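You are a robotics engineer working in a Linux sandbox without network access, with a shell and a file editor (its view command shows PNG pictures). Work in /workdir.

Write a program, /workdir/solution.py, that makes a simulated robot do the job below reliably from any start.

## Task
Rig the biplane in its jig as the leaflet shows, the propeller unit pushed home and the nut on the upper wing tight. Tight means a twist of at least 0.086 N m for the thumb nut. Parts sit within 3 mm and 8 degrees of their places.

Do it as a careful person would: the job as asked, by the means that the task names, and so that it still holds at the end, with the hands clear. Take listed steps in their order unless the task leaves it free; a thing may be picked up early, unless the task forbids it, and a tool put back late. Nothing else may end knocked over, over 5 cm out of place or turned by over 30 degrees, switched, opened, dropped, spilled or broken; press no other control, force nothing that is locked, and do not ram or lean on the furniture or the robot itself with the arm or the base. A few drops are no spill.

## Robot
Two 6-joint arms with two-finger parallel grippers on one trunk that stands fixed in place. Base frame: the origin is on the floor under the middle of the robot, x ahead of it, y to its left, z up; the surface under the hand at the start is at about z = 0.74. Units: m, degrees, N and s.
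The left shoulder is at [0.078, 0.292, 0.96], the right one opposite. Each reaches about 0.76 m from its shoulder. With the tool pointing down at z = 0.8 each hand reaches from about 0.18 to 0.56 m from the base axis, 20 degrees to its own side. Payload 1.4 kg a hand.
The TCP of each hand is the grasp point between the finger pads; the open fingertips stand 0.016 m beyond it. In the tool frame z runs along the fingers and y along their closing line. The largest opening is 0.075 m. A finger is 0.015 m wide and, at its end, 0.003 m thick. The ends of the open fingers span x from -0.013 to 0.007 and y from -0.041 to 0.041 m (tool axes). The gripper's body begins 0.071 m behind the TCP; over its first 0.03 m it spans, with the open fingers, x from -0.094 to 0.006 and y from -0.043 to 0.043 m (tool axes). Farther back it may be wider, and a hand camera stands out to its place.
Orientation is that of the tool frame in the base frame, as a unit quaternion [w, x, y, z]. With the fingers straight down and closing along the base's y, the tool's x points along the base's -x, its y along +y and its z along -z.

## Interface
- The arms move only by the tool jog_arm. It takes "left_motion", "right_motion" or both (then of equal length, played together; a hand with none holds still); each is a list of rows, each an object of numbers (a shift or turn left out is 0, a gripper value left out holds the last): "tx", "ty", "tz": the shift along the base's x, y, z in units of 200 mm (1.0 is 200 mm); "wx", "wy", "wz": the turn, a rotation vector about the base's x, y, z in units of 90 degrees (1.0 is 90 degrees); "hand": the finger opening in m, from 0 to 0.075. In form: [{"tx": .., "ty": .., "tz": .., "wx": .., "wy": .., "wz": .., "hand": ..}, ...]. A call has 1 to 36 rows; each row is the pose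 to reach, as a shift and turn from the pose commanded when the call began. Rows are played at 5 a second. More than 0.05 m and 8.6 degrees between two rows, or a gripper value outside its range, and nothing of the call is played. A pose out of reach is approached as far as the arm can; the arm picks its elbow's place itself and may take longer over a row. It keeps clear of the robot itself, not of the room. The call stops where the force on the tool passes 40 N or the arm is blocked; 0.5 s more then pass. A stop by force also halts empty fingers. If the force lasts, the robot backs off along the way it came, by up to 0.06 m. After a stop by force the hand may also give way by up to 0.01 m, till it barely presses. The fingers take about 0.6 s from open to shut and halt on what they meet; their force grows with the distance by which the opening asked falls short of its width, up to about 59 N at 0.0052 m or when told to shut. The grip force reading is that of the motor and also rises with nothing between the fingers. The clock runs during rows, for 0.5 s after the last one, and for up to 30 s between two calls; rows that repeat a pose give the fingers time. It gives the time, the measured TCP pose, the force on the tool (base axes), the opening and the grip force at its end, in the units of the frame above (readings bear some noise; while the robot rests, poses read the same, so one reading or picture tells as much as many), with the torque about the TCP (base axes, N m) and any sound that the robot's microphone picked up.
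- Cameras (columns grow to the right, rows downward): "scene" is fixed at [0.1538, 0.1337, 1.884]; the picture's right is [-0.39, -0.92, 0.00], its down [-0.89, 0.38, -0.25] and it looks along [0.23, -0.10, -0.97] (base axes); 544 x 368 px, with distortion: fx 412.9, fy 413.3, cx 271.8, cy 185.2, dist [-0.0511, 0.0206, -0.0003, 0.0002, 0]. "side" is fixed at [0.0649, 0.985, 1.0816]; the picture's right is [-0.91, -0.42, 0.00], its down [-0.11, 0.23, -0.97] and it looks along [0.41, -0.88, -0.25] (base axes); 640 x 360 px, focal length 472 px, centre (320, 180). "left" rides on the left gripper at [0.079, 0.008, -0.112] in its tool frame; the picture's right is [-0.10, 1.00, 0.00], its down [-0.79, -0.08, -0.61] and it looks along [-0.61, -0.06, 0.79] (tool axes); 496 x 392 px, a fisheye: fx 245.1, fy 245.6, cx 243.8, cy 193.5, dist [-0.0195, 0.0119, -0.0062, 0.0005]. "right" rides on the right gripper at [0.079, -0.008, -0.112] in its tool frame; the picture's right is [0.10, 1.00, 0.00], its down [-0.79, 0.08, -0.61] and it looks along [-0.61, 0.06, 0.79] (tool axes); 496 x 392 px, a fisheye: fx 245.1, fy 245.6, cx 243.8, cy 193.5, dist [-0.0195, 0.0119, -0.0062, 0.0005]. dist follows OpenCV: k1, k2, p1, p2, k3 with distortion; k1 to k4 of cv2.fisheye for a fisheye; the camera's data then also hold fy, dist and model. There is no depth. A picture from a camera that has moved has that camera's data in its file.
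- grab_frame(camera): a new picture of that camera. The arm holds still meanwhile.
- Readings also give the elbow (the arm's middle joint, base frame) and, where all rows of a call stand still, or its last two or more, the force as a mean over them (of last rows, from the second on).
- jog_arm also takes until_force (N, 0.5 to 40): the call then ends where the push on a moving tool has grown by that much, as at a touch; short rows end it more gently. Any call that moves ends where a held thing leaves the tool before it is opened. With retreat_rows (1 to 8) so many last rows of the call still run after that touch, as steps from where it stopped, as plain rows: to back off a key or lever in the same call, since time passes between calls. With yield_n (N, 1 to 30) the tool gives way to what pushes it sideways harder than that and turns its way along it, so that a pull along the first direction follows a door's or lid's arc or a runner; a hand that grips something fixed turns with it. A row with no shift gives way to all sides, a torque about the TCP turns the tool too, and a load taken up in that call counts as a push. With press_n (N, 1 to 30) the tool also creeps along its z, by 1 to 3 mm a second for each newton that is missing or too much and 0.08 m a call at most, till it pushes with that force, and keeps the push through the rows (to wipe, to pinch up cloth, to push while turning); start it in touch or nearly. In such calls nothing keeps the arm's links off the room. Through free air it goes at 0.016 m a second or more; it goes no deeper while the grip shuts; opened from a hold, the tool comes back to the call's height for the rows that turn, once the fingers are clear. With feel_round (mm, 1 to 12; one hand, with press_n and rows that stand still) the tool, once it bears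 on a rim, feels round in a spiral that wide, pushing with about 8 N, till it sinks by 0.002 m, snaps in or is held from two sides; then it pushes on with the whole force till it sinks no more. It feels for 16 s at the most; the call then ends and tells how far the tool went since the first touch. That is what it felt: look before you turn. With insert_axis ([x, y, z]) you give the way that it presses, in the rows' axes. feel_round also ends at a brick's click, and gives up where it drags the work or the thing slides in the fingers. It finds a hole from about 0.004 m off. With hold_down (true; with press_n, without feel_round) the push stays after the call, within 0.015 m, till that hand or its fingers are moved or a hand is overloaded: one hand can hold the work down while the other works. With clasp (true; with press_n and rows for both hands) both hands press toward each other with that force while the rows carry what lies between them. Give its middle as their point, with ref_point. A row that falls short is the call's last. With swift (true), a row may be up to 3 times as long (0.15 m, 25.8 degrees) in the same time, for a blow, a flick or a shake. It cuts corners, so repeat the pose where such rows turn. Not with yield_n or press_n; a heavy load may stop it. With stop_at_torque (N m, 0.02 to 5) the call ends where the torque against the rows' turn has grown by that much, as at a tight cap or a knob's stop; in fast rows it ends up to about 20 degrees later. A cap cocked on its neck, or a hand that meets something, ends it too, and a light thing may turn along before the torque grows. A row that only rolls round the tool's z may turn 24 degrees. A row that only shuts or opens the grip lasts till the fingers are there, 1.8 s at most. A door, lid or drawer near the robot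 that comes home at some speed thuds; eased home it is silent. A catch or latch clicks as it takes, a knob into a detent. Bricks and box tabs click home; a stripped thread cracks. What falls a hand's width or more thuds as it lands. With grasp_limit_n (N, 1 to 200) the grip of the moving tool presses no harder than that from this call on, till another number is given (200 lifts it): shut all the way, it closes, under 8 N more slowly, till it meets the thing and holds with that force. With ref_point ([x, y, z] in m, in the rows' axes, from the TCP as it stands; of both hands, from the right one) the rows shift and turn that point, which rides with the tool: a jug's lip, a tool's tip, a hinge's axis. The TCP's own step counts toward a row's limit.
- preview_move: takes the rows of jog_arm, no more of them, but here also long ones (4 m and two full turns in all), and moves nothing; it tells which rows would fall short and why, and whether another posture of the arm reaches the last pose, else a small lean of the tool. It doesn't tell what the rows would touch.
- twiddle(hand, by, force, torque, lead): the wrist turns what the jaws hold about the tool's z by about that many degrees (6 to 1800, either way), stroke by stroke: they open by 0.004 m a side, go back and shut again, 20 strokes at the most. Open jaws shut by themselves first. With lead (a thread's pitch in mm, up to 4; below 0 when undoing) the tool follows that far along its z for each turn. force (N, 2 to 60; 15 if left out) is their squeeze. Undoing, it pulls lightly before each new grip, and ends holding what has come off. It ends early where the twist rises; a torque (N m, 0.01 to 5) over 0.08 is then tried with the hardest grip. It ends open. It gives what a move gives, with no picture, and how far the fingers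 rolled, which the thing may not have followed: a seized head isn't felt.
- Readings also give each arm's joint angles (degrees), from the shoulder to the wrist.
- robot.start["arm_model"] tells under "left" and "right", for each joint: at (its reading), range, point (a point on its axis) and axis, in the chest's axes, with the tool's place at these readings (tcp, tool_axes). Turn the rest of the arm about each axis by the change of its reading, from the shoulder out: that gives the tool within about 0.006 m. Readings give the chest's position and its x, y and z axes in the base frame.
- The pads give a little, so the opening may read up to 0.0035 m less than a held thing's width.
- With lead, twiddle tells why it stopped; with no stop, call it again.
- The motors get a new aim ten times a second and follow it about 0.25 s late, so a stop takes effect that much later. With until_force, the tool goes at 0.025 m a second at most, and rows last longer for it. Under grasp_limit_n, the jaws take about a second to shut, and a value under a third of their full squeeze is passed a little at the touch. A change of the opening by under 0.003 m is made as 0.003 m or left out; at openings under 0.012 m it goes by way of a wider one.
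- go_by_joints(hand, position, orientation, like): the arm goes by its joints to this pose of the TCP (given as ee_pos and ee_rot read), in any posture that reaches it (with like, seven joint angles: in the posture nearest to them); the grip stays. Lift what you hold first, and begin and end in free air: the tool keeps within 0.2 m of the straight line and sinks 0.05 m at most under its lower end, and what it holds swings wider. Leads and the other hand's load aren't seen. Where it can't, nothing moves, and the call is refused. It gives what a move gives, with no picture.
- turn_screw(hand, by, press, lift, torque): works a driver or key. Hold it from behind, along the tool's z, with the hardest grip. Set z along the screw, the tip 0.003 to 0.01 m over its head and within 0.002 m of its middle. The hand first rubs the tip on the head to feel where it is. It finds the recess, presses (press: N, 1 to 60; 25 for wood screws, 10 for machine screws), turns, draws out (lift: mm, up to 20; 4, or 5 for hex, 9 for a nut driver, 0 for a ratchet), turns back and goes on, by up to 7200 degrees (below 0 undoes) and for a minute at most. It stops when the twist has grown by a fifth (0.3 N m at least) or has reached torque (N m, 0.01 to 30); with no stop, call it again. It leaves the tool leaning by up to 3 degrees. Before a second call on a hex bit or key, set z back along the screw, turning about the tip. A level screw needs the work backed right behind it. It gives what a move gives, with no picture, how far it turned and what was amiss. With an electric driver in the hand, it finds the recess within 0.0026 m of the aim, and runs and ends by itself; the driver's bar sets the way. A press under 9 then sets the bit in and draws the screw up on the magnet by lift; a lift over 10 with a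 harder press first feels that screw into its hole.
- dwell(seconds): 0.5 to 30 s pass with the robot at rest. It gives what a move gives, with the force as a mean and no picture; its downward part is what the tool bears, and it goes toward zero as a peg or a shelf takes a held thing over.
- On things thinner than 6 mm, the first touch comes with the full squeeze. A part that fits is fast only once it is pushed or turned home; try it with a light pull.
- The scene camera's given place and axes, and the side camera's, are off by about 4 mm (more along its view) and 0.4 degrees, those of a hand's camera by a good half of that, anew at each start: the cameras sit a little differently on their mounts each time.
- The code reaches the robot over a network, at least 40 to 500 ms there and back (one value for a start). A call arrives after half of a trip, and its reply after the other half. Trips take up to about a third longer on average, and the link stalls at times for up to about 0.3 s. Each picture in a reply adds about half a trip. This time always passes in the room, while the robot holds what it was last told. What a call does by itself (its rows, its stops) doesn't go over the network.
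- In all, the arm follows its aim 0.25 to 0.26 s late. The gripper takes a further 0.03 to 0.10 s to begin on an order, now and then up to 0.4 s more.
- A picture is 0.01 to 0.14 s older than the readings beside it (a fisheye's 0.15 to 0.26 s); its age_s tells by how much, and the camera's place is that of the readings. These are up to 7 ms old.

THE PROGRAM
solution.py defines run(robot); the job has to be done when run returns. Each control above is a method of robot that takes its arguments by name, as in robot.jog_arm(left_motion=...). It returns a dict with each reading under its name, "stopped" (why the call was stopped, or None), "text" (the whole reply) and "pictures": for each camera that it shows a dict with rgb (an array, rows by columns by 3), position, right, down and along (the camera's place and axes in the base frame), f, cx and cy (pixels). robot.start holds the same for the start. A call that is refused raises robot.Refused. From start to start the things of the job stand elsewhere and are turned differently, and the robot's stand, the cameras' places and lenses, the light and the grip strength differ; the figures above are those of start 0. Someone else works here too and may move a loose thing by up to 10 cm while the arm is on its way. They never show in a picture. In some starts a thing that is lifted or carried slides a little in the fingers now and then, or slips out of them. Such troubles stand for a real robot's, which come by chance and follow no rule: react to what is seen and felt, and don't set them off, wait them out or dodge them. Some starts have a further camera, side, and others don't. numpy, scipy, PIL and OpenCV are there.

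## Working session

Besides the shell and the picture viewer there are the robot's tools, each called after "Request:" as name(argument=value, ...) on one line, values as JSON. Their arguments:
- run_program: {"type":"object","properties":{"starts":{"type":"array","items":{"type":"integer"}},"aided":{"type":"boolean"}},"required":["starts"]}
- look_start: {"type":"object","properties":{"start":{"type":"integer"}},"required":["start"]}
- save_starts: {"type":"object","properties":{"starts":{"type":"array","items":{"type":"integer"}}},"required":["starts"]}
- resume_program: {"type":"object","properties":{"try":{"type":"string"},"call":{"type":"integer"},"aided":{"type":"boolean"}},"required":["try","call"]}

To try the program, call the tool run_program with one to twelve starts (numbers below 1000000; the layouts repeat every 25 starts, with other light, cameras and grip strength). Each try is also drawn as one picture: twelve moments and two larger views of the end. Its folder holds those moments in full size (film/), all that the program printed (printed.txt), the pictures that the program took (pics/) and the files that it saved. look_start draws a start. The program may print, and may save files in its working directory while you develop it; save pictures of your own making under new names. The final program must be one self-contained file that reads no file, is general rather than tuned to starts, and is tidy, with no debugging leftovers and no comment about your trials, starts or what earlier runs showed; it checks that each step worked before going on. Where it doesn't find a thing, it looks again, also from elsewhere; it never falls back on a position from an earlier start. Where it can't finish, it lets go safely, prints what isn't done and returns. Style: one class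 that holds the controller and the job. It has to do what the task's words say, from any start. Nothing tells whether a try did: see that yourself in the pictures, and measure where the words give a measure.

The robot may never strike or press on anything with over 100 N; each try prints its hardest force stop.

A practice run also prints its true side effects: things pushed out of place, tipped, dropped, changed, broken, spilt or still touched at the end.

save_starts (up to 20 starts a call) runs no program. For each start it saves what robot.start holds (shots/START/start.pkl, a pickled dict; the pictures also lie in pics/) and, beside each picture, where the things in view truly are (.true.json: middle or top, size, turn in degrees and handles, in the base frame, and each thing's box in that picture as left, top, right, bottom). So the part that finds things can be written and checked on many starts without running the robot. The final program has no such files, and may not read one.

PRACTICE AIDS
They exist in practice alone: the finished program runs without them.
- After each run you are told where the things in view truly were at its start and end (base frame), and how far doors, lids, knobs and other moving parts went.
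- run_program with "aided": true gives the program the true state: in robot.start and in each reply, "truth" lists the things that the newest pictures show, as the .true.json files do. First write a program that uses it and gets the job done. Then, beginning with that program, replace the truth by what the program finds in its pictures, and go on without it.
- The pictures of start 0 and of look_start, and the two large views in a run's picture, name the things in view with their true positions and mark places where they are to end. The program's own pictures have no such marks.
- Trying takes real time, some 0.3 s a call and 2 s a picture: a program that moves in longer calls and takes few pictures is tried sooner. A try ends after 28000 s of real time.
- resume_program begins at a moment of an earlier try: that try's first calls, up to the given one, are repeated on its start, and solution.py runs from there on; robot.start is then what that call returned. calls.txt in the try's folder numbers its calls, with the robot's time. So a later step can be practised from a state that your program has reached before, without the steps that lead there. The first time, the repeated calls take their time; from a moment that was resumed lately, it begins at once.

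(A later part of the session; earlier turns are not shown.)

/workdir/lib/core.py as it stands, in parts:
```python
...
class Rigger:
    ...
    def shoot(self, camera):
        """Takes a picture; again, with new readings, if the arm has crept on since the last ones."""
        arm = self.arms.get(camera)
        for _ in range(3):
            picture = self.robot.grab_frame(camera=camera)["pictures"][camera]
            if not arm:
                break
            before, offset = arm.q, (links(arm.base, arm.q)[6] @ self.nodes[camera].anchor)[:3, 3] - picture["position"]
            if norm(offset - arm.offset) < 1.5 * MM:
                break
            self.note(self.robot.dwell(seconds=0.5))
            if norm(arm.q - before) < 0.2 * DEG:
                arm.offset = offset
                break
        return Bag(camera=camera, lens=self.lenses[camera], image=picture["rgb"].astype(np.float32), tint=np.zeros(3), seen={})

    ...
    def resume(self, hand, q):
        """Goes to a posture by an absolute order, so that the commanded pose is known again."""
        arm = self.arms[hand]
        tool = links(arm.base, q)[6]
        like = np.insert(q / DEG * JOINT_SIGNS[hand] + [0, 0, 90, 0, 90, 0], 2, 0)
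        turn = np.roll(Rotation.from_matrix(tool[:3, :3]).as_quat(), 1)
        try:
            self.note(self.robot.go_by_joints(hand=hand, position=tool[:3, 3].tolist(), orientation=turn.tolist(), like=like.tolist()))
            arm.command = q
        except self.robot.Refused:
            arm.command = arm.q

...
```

```bash
cd /workdir; cp solution.py /tmp/sol_051.py; rm -rf /tmp/src_051; cp -r src /tmp/src_051; ls resume.txt 2>/dev/null; nproc; uptime; for d in runs/051_start*; do echo $d $(wc -l < $d/calls.txt) $(stat -c %y $d/calls.txt | cut -c12-19) $(tail -1 $d/calls.txt | cut -c1-60); done; cat src/h_job.py
```

```text
2
 06:16:16 up 22:36,  0 users,  load average: 0.35, 0.22, 0.24
runs/051_start803 949 00:00:00 949 1811.7 s jog_arm
runs/051_start807 1134 00:00:00 1134 2717.6 s jog_arm
runs/051_start810 961 00:00:00 961 1835.7 s jog_arm
runs/051_start811 807 00:00:00 807 1683.9 s jog_arm
runs/051_start812 883 00:00:00 883 1957.6 s jog_arm
runs/051_start814 1019 00:00:00 1019 2065.1 s jog_arm
runs/051_start815 886 00:00:00 886 1723.0 s jog_arm
runs/051_start816 1565 00:00:00 1565 4440.5 s jog_arm
runs/051_start819 1117 00:00:00 1117 2382.0 s jog_arm
runs/051_start822 877 00:00:00 877 1860.8 s jog_arm
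runs/051_start823 940 00:00:00 940 1878.9 s jog_arm
runs/051_start824 933 00:00:00 933 2092.2 s jog_arm
    # ---- taking stock

    def lay_out(self, origin):
        """Expects the fixtures and the parts in their holders as they belong round a jig at this pose."""
        for name, (_, place, shift, turn) in FIXTURES.items():
            self.put(name, origin @ pose(np.array(place) * MM), six((shift, shift, 0.1), (0.02, 0.02, turn)))
        for name, part in PARTS.items():
            if part.holder:
                self.put(name, self.home_of(name), six((5, 5, 0.3), (1, 1, 2)))

    def find_bench(self):
        """Finds the bench and its fixtures in the scene camera's picture."""
        shot, cell = self.shoot("scene"), 0.004
        floor = np.stack(np.meshgrid(np.arange(0, 1.1, cell), np.arange(-1, 1, cell), [TABLE], indexing="ij"), -1)[:, :, 0]
        pixels = project(shot.lens, apply(inverse(self.where("scene")), floor)).astype(np.float32)
        above = chroma(tone(cv2.remap(shot.image, pixels, None, cv2.INTER_LINEAR, borderMode=cv2.BORDER_REPLICATE))).astype(np.float32)
        patch = np.stack(np.meshgrid(np.arange(-0.2, 0.2, cell), np.arange(-0.52, 0.54, cell), [0], indexing="ij"), -1)[:, :, 0]
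        results = []
        for turn in np.arange(-20, 21, 2) * DEG:
            self.lay_out(turned(Z, turn))
            hit = cast(self.bodies()[0][:len(self.present)], pose((0, 0, 6)), unit(patch.reshape(-1, 3) - 6 * Z))
            colours = np.where(np.isnan(hit.colour), PAINTS["birch"], hit.colour).reshape(patch.shape)
            _, merit, _, (j, i) = cv2.minMaxLoc(cv2.matchTemplate(above, chroma(tone(colours)).astype(np.float32), cv2.TM_CCOEFF_NORMED))
            results.append((merit, turn, floor[i, j] - patch[0, 0]))
        _, turn, place = max(results, key=lambda result: result[0])
        self.lay_out(pose(place, turn * Z))
        self.balance(shot)
        self.forget("leaflet")
        for name in sorted(self.present, key=lambda name: name != "bench"):
            self.fit(shot, [name], 0.3)
        self.balance(shot)
        self.find_leaflet(shot)
        gauge = self.slopes("jig")[[0, 1, 5]]
        gain = self.covariance @ gauge.T @ np.linalg.inv(gauge @ self.covariance @ gauge.T)
        self.covariance = self.covariance - 0.9999 * gain @ gauge @ self.covariance
        return shot

    def find_leaflet(self, shot):
        """Finds the leaflet, which stands somewhere behind the jig, by the bench that it hides."""
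        self.forget("leaflet")
        hit = self.render(shot, 3)
        usable = (hit.body == self.present.index("bench")) & ~hit.vague
        green = hit.seen @ [-0.5, 1, -0.5]
        hidden = np.clip((np.percentile(green[usable], 65) - green) / 0.1 - 1, -1, 1) * usable
        places = self.where("jig") @ pose(self.rng.uniform((0.19, -0.2, 0), (0.3, 0.2, 0), (3000, 3)), self.rng.normal(size=(3000, 1)) * 3 * DEG * Z)
        outlines = project(shot.lens, apply(inverse(self.where("scene")) @ places, self.shapes["leaflet"].corners)) / 3
        merits = []
        for corners in outlines:
            covered = cv2.fillConvexPoly(np.zeros(hit.grid, np.float32), cv2.convexHull(np.int32(16 * corners)), 1, shift=4)
            merits.append(covered.ravel() @ hidden)
        self.put("leaflet", places[np.argmax(merits)], six((6, 6, 0.1), (0.3, 0.3, 2)))
        self.fit(shot, ["leaflet"])

    def take_stock(self):
        """Finds all things and learns the arms' errors from a few views of the fixtures."""
        for hand in HANDS:
            self.resume(hand, PARKED * [np.sign(self.arms[hand].base[1, 3]), 1, 1, 1, 1, 1])
        shot = self.find_bench()
        for name in LOOSE:
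            self.search(shot, name)
            self.unsure.add(name)
        for hand in HANDS:
            self.find_fingers(self.look(hand))
        for hand, fixtures in (("left", ("jig", "rack", "jig", "rack")), ("right", ("jig", "tray", "stand", "tray"))):
            for name, far in zip(fixtures, (0.32, 0.28, 0.24, 0.22)):
                if self.view(hand, self.middle(name), [name, hand + " tool"], distances=(far, far + 0.06)):
                    self.look(hand)
            self.park(hand)
        self.surveyed = True

    # ---- the job

    def nearer(self, point):
        """The hands, the one first whose shoulder is nearer to a point."""
        return sorted(HANDS, key=lambda hand: norm(self.arms[hand].base[:3, 3] - point))

    def inspect(self, name):
        """Has a close look at where a part is believed to be: at a sheet from above, at a nut on its side in profile.
        Gives whether it is there."""
        rise = 0.3 if PARTS[name].holder and name not in self.fitted else -1
        for attempt in range(3):
            target, axis = self.middle(name), self.where(name)[:3, 2] * (X + Y) * (name == "nut")
            hand = next((hand for hand in self.nearer(target)
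                         if self.clear(hand) and self.view(hand, target, [name], distances=(0.15, 0.28), across=axis, rise=rise)), None)
            if hand is None:
                return self.sees(self.look("scene"), name)
            shot = self.look(hand)
            if not self.sees(shot, name) or name in self.unsure | {"nut"} and name not in self.fitted and not attempt:
                if not self.search(shot, name, target):
                    return False
                if (self.fit(shot, [name], 0.4) or 0) < 0.4 or norm(self.middle(name) - target) > 0.03:
                    continue
            if self.doubt(name) < 1.5 * MM:
                return True
        return self.sees(self.look(hand), name)

    def find(self, name):
        """Makes sure where a loose part lies, looking all over the bench if need be.  Gives whether it was found."""
        if name in self.present and self.inspect(name):
            return True
        self.forget(name)
        self.unsure.add(name)
        for hand in HANDS:
            self.park(hand)
        if self.search(self.look("scene"), name) and self.inspect(name):
            return True
        for y, x in itertools.product((0, -0.2, 0.2, -0.38, 0.38), (-0.06, 0.16)):
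            self.forget(name)
            target = apply(self.where("jig"), (x, y, 0))
            hand = self.nearer(target)[0]
            if self.clear(hand) and self.view(hand, target, [hand + " tool"], distances=(0.25, 0.35)):
                if self.search(self.look(hand), name) and self.inspect(name):
                    return True
        self.forget(name)
        return False

    def move(self, name, carry):
        """Takes a part and, if it is bound for a spot, puts it there."""
        hand = HANDS[carry.hand]
        if self.take(name, carry) and carry.goal == "spot" and not self.put_down(hand):
            self.set_aside(hand)

    def fetch(self, name):
        """Gets a part into a hand with a grip that suits its seat, by way of other places or grips if need be.  Gives the hand."""
        for attempt in range(10):
            hand = self.holder(name)
            if hand and self.arms[hand].grip.tries:
                return hand
            if not hand:
                if name in LOOSE and attempt % 4 == 3:
                    self.forget(name)
                if not self.find(name):
                    raise RuntimeError(f"the {name} wasn't found")
            carry = self.plan(name)
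            if carry:
                self.move(name, carry)
            elif hand and PARTS[name].holder and self.allows(hand, self.seat_of(name) @ self.arms[hand].grip.end):
                return hand
            elif any(self.held()):
                self.set_aside(max(HANDS, key=lambda hand: (bool(self.arms[hand].load), self.arms[hand].load != name)))
            else:
                break
        raise RuntimeError(f"the {name} couldn't be gripped")

    def fit_in(self, hand):
        """Takes the part in a hand into its seat, with the other hand's help, and lets go.
        Where two mouths have to be met, every other try prefers a good view to a soft guard."""
        arm, other = self.arms[hand], OTHER[hand]
        name, seat = arm.load, SEATS[arm.load]
        tries, arm.grip.tries = arm.grip.tries, 0
        self.note_seat(hand)
        if not (self.allows(hand, self.seat_of(name) @ arm.grip.end) and self.clear(hand)
                and self.travel(hand, self.reach(hand, self.aim(hand, seat.depth + 0.012)))):
            raise RuntimeError(f"there is no way to the seat of the {name}")
        arm.grip.tries = max(tries - 1, 0)
        self.look(hand)
        self.watch(other, name)
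        if not any([self.sees(shot, name) for shot in self.look_twice(hand)]):
            raise RuntimeError(f"the {name} can't be made out in the hand")
        most = 3 * MM if seat.ledge and tries % 2 else np.inf
        retreat = self.guard(other, name, most) if len(seat.seesaw) and not self.arms[other].load else None
        if retreat is not None and self.doubt(name, seat.on) > 2 * MM:
            self.lift(other, retreat)
            self.watch(other, name)
            retreat = None
        self.checkpoint("ready " + name)
        if self.insert(hand, retreat is None and len(seat.seesaw) > 0):
            self.checkpoint("inserted " + name)
            self.let_go(hand, six(1, 1.5))
        elif self.height(name) > seat.depth - 1 * MM or self.draw_out(hand):
            self.slide(hand, self.aim(hand, seat.depth + 0.015))
        if retreat is not None:
            self.lift(other, retreat)
        if arm.load:
            raise RuntimeError(f"the {name} didn't go in")

    def mount(self, name):
        """Fits a part and checks that it is home."""
        hand = self.fetch(name)
        self.fit_in(hand)
        self.fitted.append(name)
        if not self.confirm(name, self.look_twice(hand)):
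            raise RuntimeError(f"the {name} isn't home")
        self.unsure.discard(name)
        if name == "propeller":
            self.push_home()
        if not self.is_level(1.5 * MM):
            raise RuntimeError("the plane doesn't rest in its jig")
        self.checkpoint("fitted " + name)

    def confirm(self, name, shots):
        """Whether some pictures or a closer look show a fitted part at home.  If not, it counts as loose again."""
        self.show(name, "confirm " + name)
        home = any(self.sees(shot, name) for shot in shots) and self.is_home(name) or self.inspect(name) and self.is_home(name, 1.5 * MM)
        if home:
            self.put(name, self.where(name), six(0.2, 0.3), SEATS[name].on)
        else:
            self.show(name, "DISPLACED " + name)
            self.fitted.remove(name)
            self.put(name, self.where(name), six(1, 1.5))
        return home

    def push_home(self):
        """Presses on the propeller's spinner till the cowling is at the nose."""
        for _ in range(3):
            if self.press("propeller", SPINNER, 15) and self.inspect("propeller") and self.is_within("propeller", 1.3 * MM):
                return
            self.show("propeller", "pressed")
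        if not self.is_within("propeller", 2 * MM):
            raise RuntimeError("the propeller isn't pushed home")

    def make_room(self):
        """Looks up the parts whose places are in doubt, and moves those that would be in the way later on, or out of reach.
        One that isn't found may be hidden by another, and is looked for again when its turn comes."""
        names = [name for name in PARTS if name in self.unsure and name not in self.fitted + self.held()]
        for name in sorted(names, key=self.present.__contains__):
            for _ in range(4):
                carry = self.plan(name, early=True) if self.find(name) and name in LOOSE else None
                if carry is None or carry.goal != "spot":
                    break
                self.move(name, carry)
            self.unsure.discard(name)

    def review(self):
        """Checks those fitted parts that could still be put right.  Gives whether all are home."""
        for hand in HANDS:
            if not self.park(hand):
                self.lift(hand)
        shots = [self.look(hand) for hand in HANDS if self.clear(hand) and self.view(hand, self.mouth("pylon"), self.fitted, distances=(0.22, 0.32))]
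        count = len(self.fitted)
        for name in reversed(PARTS):
            if name in self.fitted and LOCKS.get(name) not in self.fitted and not (name == "nut" and self.turned > 2 * STROKE):
                self.confirm(name, shots)
        return len(self.fitted) == count

    def carry_on(self, upset):
        """Does what is left of the job, after a check of the plane if something has gone wrong."""
        if not self.surveyed:
            self.take_stock()
            self.checkpoint("stock")
        if upset and self.fitted:
            self.review()
        for hand, arm in self.arms.items():
            if arm.load and not arm.grip.tries and not PARTS[arm.load].holder:
                self.set_aside(hand)
        for name in PARTS:
            if name not in self.fitted:
                self.make_room()
                self.mount(name)
        if not self.tight:
            self.tighten()
            self.checkpoint("tight")
        if not self.review():
            raise RuntimeError("a part has left its place")
        if not self.is_within("propeller", 1.3 * MM):
            self.push_home()

    def work(self):
        """Does the job, going on after mishaps, and leaves the hands empty and clear."""
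        troubles = []
        while len(troubles) < 20 and not (troubles and troubles.count(troubles[-1]) > 6):
            try:
                self.carry_on(bool(troubles))
                break
            except (RuntimeError, ValueError, self.robot.Refused) as trouble:
                log("TROUBLE", trouble if isinstance(trouble, RuntimeError) else traceback.format_exc())
                self.checkpoint("trouble")
                troubles.append(str(trouble))
        else:
            print("Not done:", ", ".join([f"{name} not fitted" for name in PARTS if name not in self.fitted] + ["nut not tight"] * (not self.tight) + troubles[-1:]))
        for hand in HANDS:
            self.put_away(hand)

    def put_away(self, hand):
        """Empties a hand and takes it clear of the work."""
        with contextlib.suppress(RuntimeError, ValueError, self.robot.Refused):
            if self.arms[hand].load:
                self.set_aside(hand)
        with contextlib.suppress(RuntimeError, ValueError, self.robot.Refused):
            if self.arms[hand].load:
                over = apply(self.where("jig"), (-0.06, 0.18 * np.sign(self.arms[hand].base[1, 3]), 0.15)) - self.middle(self.arms[hand].load)
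                self.travel(hand, self.reach(hand, pose(over) @ self.where(hand + " tool")))
                self.slide(hand, pose((2 * MM - self.clearance(self.arms[hand].load)) * Z) @ self.where(hand + " tool"))
                self.let_go(hand, six(3, 7))
        with contextlib.suppress(RuntimeError, ValueError, self.robot.Refused):
            if not self.park(hand):
                self.lift(hand)
                self.park(hand)


def run(robot):
    Rigger(robot).work()
```

View /workdir/runs/051_start811/film.png

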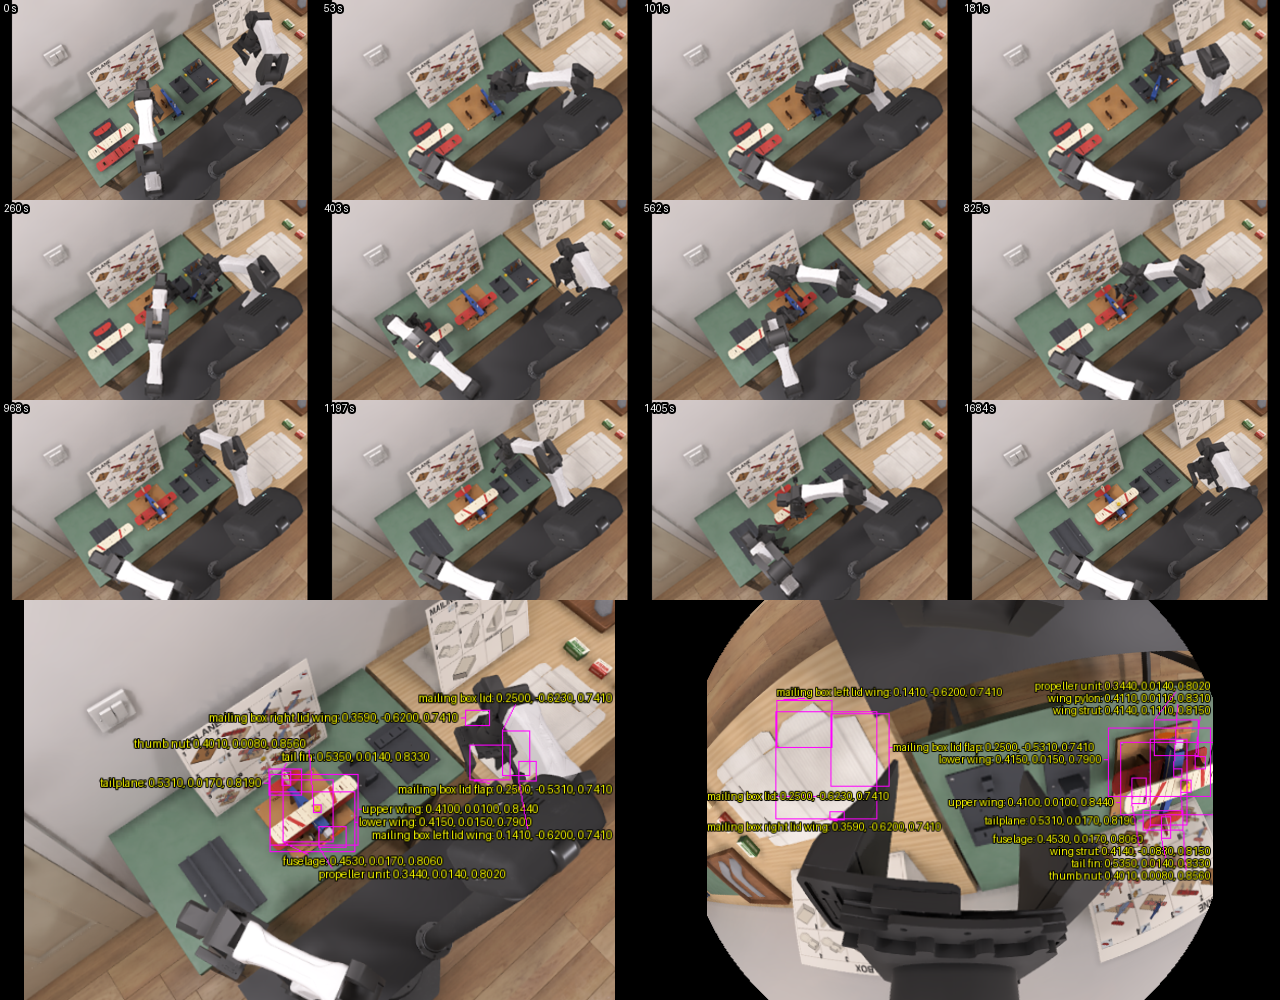

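View /workdir/runs/051_start816/film.png

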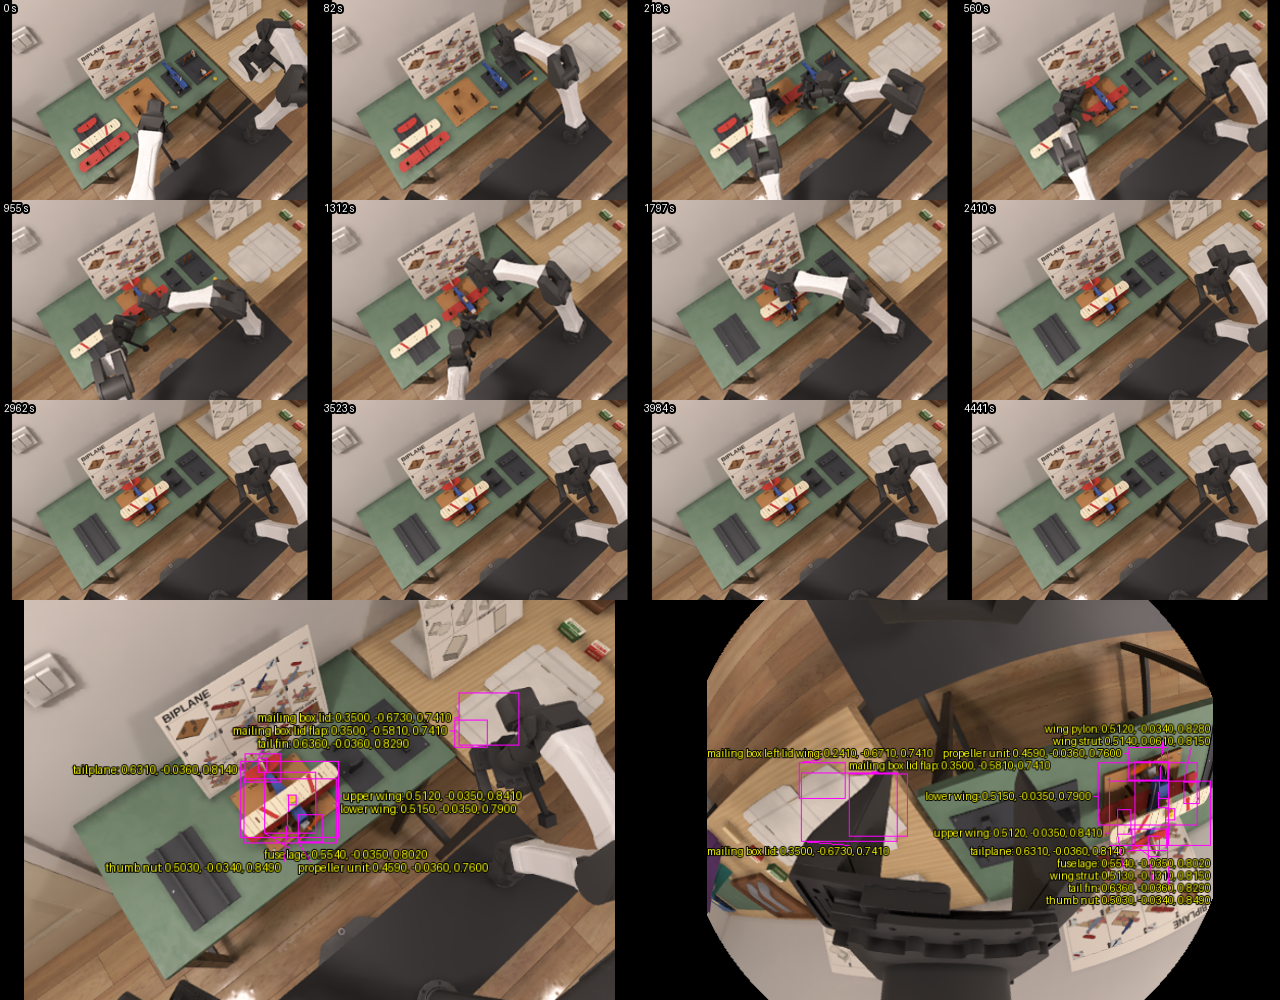

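```bash
cd /workdir; ls runs/051_start816/pics | wc -l; ls runs/051_start816/pics | grep png | awk 'NR%12==0' | tr '\n' ' '; echo; awk '{print $1,$2,$4}' runs/051_start816/calls.txt | awk '$2>900 && $2<2450' | awk '{k=$3; if(k!=p){printf "%s:%s(%d) ", $1,k,$2}; p=k}' | sed 's/jog_arm/j/g; s/grab_frame/G/g; s/go_by_joints/J/g' | cut -c1-6000; echo; cat src/g_nut.py
```

```text
1154
020_left.png 070_left.png 097_right.png 1068_right.png 1121_right.png 1147_left.png 1174_right.png 1205_right.png 1233_right.png 1263_right.png 1294_left.png 1329_left.png 1356_right.png 1389_right.png 1416_right.png 144_right.png 1475_right.png 1501_left.png 1528_right.png 1555_right.png 1593_right.png 1618_left.png 191_left.png 235_left.png 277_left.png 300_left.png 322_left.png 345_left.png 367_left.png 400_right.png 422_right.png 459_right.png 486_right.png 525_left.png 547_left.png 565_left.png 593_right.png 620_left.png 641_left.png 676_left.png 704_left.png 736_left.png 757_right.png 792_right.png 825_right.png 847_left.png 876_right.png 988_right.png 
404:j(900) 406:G(902) 407:j(905) 408:G(906) 409:j(909) 411:G(912) 412:j(918) 413:G(919) 414:j(921) 417:G(932) 421:j(937) 422:G(938) 424:j(940) 430:G(947) 432:j(951) 433:G(951) 435:j(954) 437:G(957) 439:j(967) 443:G(978) 444:j(981) 445:G(982) 446:j(984) 454:G(1005) 455:j(1011) 456:G(1012) 457:j(1017) 459:G(1023) 460:j(1026) 461:G(1026) 462:j(1029) 465:G(1032) 466:j(1035) 468:G(1038) 469:j(1046) 470:G(1047) 471:j(1056) 473:G(1060) 477:j(1065) 482:G(1071) 484:j(1075) 485:G(1075) 487:j(1078) 489:G(1080) 491:j(1083) 492:G(1083) 494:j(1086) 495:G(1087) 497:j(1090) 498:G(1091) 500:j(1093) 501:G(1094) 503:j(1097) 504:G(1097) 506:j(1100) 507:G(1100) 509:j(1103) 510:G(1103) 512:j(1106) 513:G(1106) 515:j(1109) 516:G(1109) 518:j(1112) 519:G(1112) 521:j(1115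) 525:G(1121) 527:j(1125) 528:G(1125) 530:j(1128) 532:G(1131) 534:j(1140) 538:G(1153) 539:j(1157) 541:G(1164) 542:j(1167) 543:G(1167) 544:j(1170) 546:G(1172) 547:j(1175) 549:G(1178) 550:j(1184) 551:G(1185) 552:j(1191) 553:G(1191) 555:j(1199) 557:G(1204) 558:j(1207) 559:G(1207) 560:j(1210) 561:G(1210) 563:j(1214) 566:G(1217) 568:j(1221) 569:G(1221) 571:j(1224) 572:G(1224) 574:j(1227) 575:G(1227) 577:j(1230) 578:G(1230) 580:j(1233) 582:G(1235) 584:j(1243) 586:G(1244) 588:j(1247) 591:G(1253) 593:j(1261) 597:G(1273) 598:j(1276) 601:G(1283) 602:j(1285) 603:G(1286) 604:j(1288) 605:G(1289) 606:j(1292) 608:G(1295) 609:j(1300) 610:G(1300) 611:j(1302) 614:G(1315) 616:j(1323) 619:G(1333) 620:j(1336) 621:G(1336) 622:j(1339) 626:G(1343) 628:j(1346) 632:G(1351) 634:j(1354) 635:G(1354) 637:j(1357) 639:G(1359) 641:j(1361) 642:G(1362) 644:j(1365) 648:G(1370) 650:j(1378) 652:G(1379) 654:j(1383) 655:G(1384) 657:j(1387) 660:G(1392) 662:j(1398) 666:G(1408) 667:j(1411) 669:G(1418) 670:j(1420) 671:G(1421) 672:j(1423) 675:G(1427) 676:j(1430) 678:G(1433) 679:j(1439) 680:G(1439) 681:j(1441) 683:G(1451) 687:j(1456) 690:G(1459) 692:j(1463) 693:G(1463) 695:j(1466) 696:G(1466) 698:j(1469) 699:G(1470) 701:j(1473) 704:G(1476) 706:j(1480) 707:G(1480) 709:j(1483) 711:G(1486) 713:j(1494) 715:G(1500) 716:j(1507) 717:G(1507) 718:j(1512) 720:G(1518) 721:j(1521) 723:G(1522) 724:dwell(1524) 725:j(1527) 731:G(1534) 732:j(1537) 734:G(1540) 735:j(1549) 737:G(1551) 738:dwell(1553) 739:j(1555) 742:G(1570) 746:j(1576) 747:G(1576) 749:j(1579) 752:G(1583) 754:j(1585) 755:G(1586) 757:j(1589) 767:G(1604) 769:j(1613) 771:G(1614) 772:dwell(1616) 773:G(1616) 775:j(1620) 776:G(1620) 778:j(1623) 780:G(1625) 782:j(1628) 784:G(1630) 786:j(1633) 787:G(1633) 789:j(1636) 790:G(1637) 792:j(1639) 793:G(1640) 795:j(1642) 796:G(1643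) 798:j(1646) 801:G(1649) 803:j(1652) 805:G(1656) 807:j(1666) 812:G(1684) 813:dwell(1685) 814:j(1688) 817:G(1692) 818:j(1694) 823:G(1713) 824:j(1715) 830:G(1734) 831:j(1736) 837:G(1756) 838:j(1758) 848:G(1784) 849:j(1786) 854:G(1805) 855:j(1807) 865:G(1835) 866:j(1836) 876:G(1862) 877:j(1864) 887:G(1893) 888:j(1895) 898:G(1924) 899:j(1926) 909:G(1956) 910:j(1959) 914:G(1975) 915:j(1977) 925:G(2005) 926:j(2007) 931:G(2026) 932:j(2028) 937:G(2050) 938:j(2052) 948:G(2078) 949:j(2080) 954:G(2098) 955:j(2101) 962:G(2122) 963:j(2124) 970:G(2149) 971:j(2151) 976:G(2169) 977:j(2172) 984:G(2192) 985:j(2195) 991:G(2208) 992:j(2210) 997:G(2223) 998:j(2225) 1003:G(2237) 1004:j(2239) 1009:G(2250) 1010:j(2252) 1015:G(2264) 1016:j(2266) 1023:G(2280) 1024:j(2282) 1029:G(2295) 1030:j(2298) 1039:G(2327) 1040:j(2334) 1043:G(2344) 1044:j(2348) 1045:G(2348) 1046:j(2356) 1049:G(2368) 1050:j(2376) 1053:G(2388) 1054:j(2395) 1055:G(2396) 1056:j(2405) 1058:G(2409) 1059:j(2417) 1060:G(2417) 1061:j(2423) 1062:G(2424) 1063:j(2432) 1064:G(2432) 1065:j(2438) 1066:G(2438) 1067:j(2447) 


    # ---- the nut

    def stroke(self, hand, tool, posture):
        """Postures that turn the tool clockwise round the stud, to both sides of a pose, by the turret and the wrist alone;
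        the other joints stay as in a given posture.  Gives them and how far they make the tool tilt or rise."""
        seat, used = self.seat_of("nut"), [0, 3, 4, 5]
        about = lever(apply(seat, NUT_GRIP))
        goals, weights = seat @ turned(Z, np.linspace(0.5, -0.5, 9) * STROKE) @ tool, np.diag([1, 1, 0.1, 0.005, 0.005, 0.03]) @ about
        path = self.reach(hand, goals)
        path[:, 3] += (path[:, 1:3] - posture[1:3]).sum(1)
        path[:, 1:3] = posture[1:3]
        for _ in range(4):
            frames = self.frames(hand, path)
            misses = np.array([lever(-place[:3, 3]) @ difference(goal, place) for goal, place in zip(goals, frames[:, 6])])
            path[:, used] += (np.linalg.pinv((weights @ screws(frames))[..., used]) @ (misses @ weights.T)[..., None])[..., 0]
        return path, norm(misses @ about.T * [1, 1, 1, 0.03, 0.03, 0.03]).max()

    def stance(self):
        """Chooses a hand and its pose, relative to the nut's seat, at the middle of the turning strokes."""
        seat, terrain, choices = self.seat_of("nut"), self.terrain("nut"), []
        for hand, lean, side in itertools.product(HANDS, np.arange(10, 50, 4) * DEG, np.arange(-30, 31, 15) * DEG):
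            x, y, _ = -apply(inverse(seat), self.arms[hand].base[:3, 3])
            beyond = (NUT_GRIP[2] + THREAD - 2.5 * MM - 8 * MM * np.sin(lean)) / np.cos(lean)
            tool = pose(NUT_GRIP) @ turned(Z, np.arctan2(y, x) + side) @ turned(Y, np.pi - lean) @ pose((1 * MM, 0, beyond - 16 * MM))
            q = self.reach(hand, seat @ turned(Z, np.array([-0.35, 0, 0.35]) * STROKE) @ tool)
            if joint_room(q).min() > 2 * DEG:
                path, wobble = self.stroke(hand, tool, q.mean(0))
                if joint_room(path).min() > 4 * DEG and self.fits(hand, path, terrain, 4 * MM, NUT_OPENING, False, 0.5 * MM).all():
                    cramp, stretch = max(12 - joint_room(q).min() / DEG, 0), max(-30 - q[:, 2].mean() / DEG, 0)
                    choices.append((wobble + (0.1 * cramp + 0.04 * stretch) * MM, hand, tool, q.mean(0)))
        if not choices:
            raise RuntimeError("the nut is out of reach")
        return min(choices, key=lambda choice: choice[0])[1:]

    def turn_nut(self, hand, tool, squeeze, steps):
        """Gives the nut a stroke or its first steps, bearing down a little so as not to lift the plane by it.
        The fingers slip before the thread is harmed.  Gives the twist met."""
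        arm, elbow = self.arms[hand], np.eye(6)[2]
        self.loosen("nut", six(0.3, 0.5))
        if self.belie([self.look(hand)], "nut") or not self.is_home("nut", 2 * MM) or not self.is_level(2 * MM):
            self.lift(hand)
            raise RuntimeError("the nut isn't where it should be")
        seat = self.seat_of("nut")
        for _ in range(6):
            goal = self.frames(hand, self.stroke(hand, tool, arm.q)[0][0])[6]
            goal[2, 3] = (seat @ tool)[2, 3]
            if self.correct(hand, goal, np.diag([1, 1, 0.55, 0, 0, 0]) @ lever(apply(seat, NUT_GRIP)), 1.3 * MM, (0, 2, 3, 4)):
                break
        self.send(hand, [arm.command] * 6, 0, grasp_limit_n=squeeze)
        path, before = self.stroke(hand, tool, arm.q)[0][:steps + 1], arm.q
        held = arm.width > 0.016 and self.glide(hand, path[1:], push=BEAR_DOWN * elbow) and arm.width > 0.016
        twist = (STIFFNESS * (path[-1] - arm.q)) @ (path[-1] - path[-2]) / (STROKE / 8)
        log("stroke %d twist %.3f" % (squeeze, twist), "width %.1f" % (arm.width / MM), "nut", self.gaps("nut")[0] / MM, "tip", apply(inverse(seat) @ self.where(hand + " tool"), FINGERTIP.mean(0)) / MM)
        self.send(hand, [arm.q + arm.bias + BEAR_DOWN * elbow] * 2, NUT_OPENING)
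        self.learn_creep(hand, (arm.q - before) * elbow)
        log("   elbow crept %.2f bias %.2f" % ((arm.q - before)[2] / DEG, arm.friction[0, 2] / DEG))
        if not held:
            self.lift(hand)
            raise RuntimeError("the fingers lost the nut")
        self.glide(hand, path[-2::-1])
        return twist

    def tighten(self):
        """Runs the nut down its stud, and then gives it short, firm strokes till some have met much more twist than the first ones."""
        hand, tool, posture = self.stance()
        log("stance", hand, posture / DEG)
        if not self.clear(hand) or not self.travel(hand, self.reach(hand, pose(0.03 * Z) @ self.frames(hand, self.stroke(hand, tool, posture)[0][0])[6]), NUT_OPENING):
            raise RuntimeError("there is no way to the nut")
        self.look(hand)
        self.settle(hand, self.frames(hand, self.stroke(hand, tool, posture)[0][0])[6], 1.2 * MM)
        self.checkpoint("stance")
        rise = felt = 0
        for count in range(45):
            firm = self.turned > THREAD_TURN or rise > 0.07
            steps = 3 - count % 2 if firm else 8
            self.twists.append(self.turn_nut(hand, tool, 25 if firm else 17, steps))
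            self.turned += steps / 8 * STROKE
            rise = self.twists[-1] - np.median(self.twists[:12])
            felt = firm * (felt + max(rise - 0.04, 0))
            self.tight = felt > 0.4 and self.height("nut") < 1.8 * MM - THREAD
            if self.tight:
                break
        self.lift(hand)
        if not self.tight:
            raise RuntimeError("the nut isn't tight")
```

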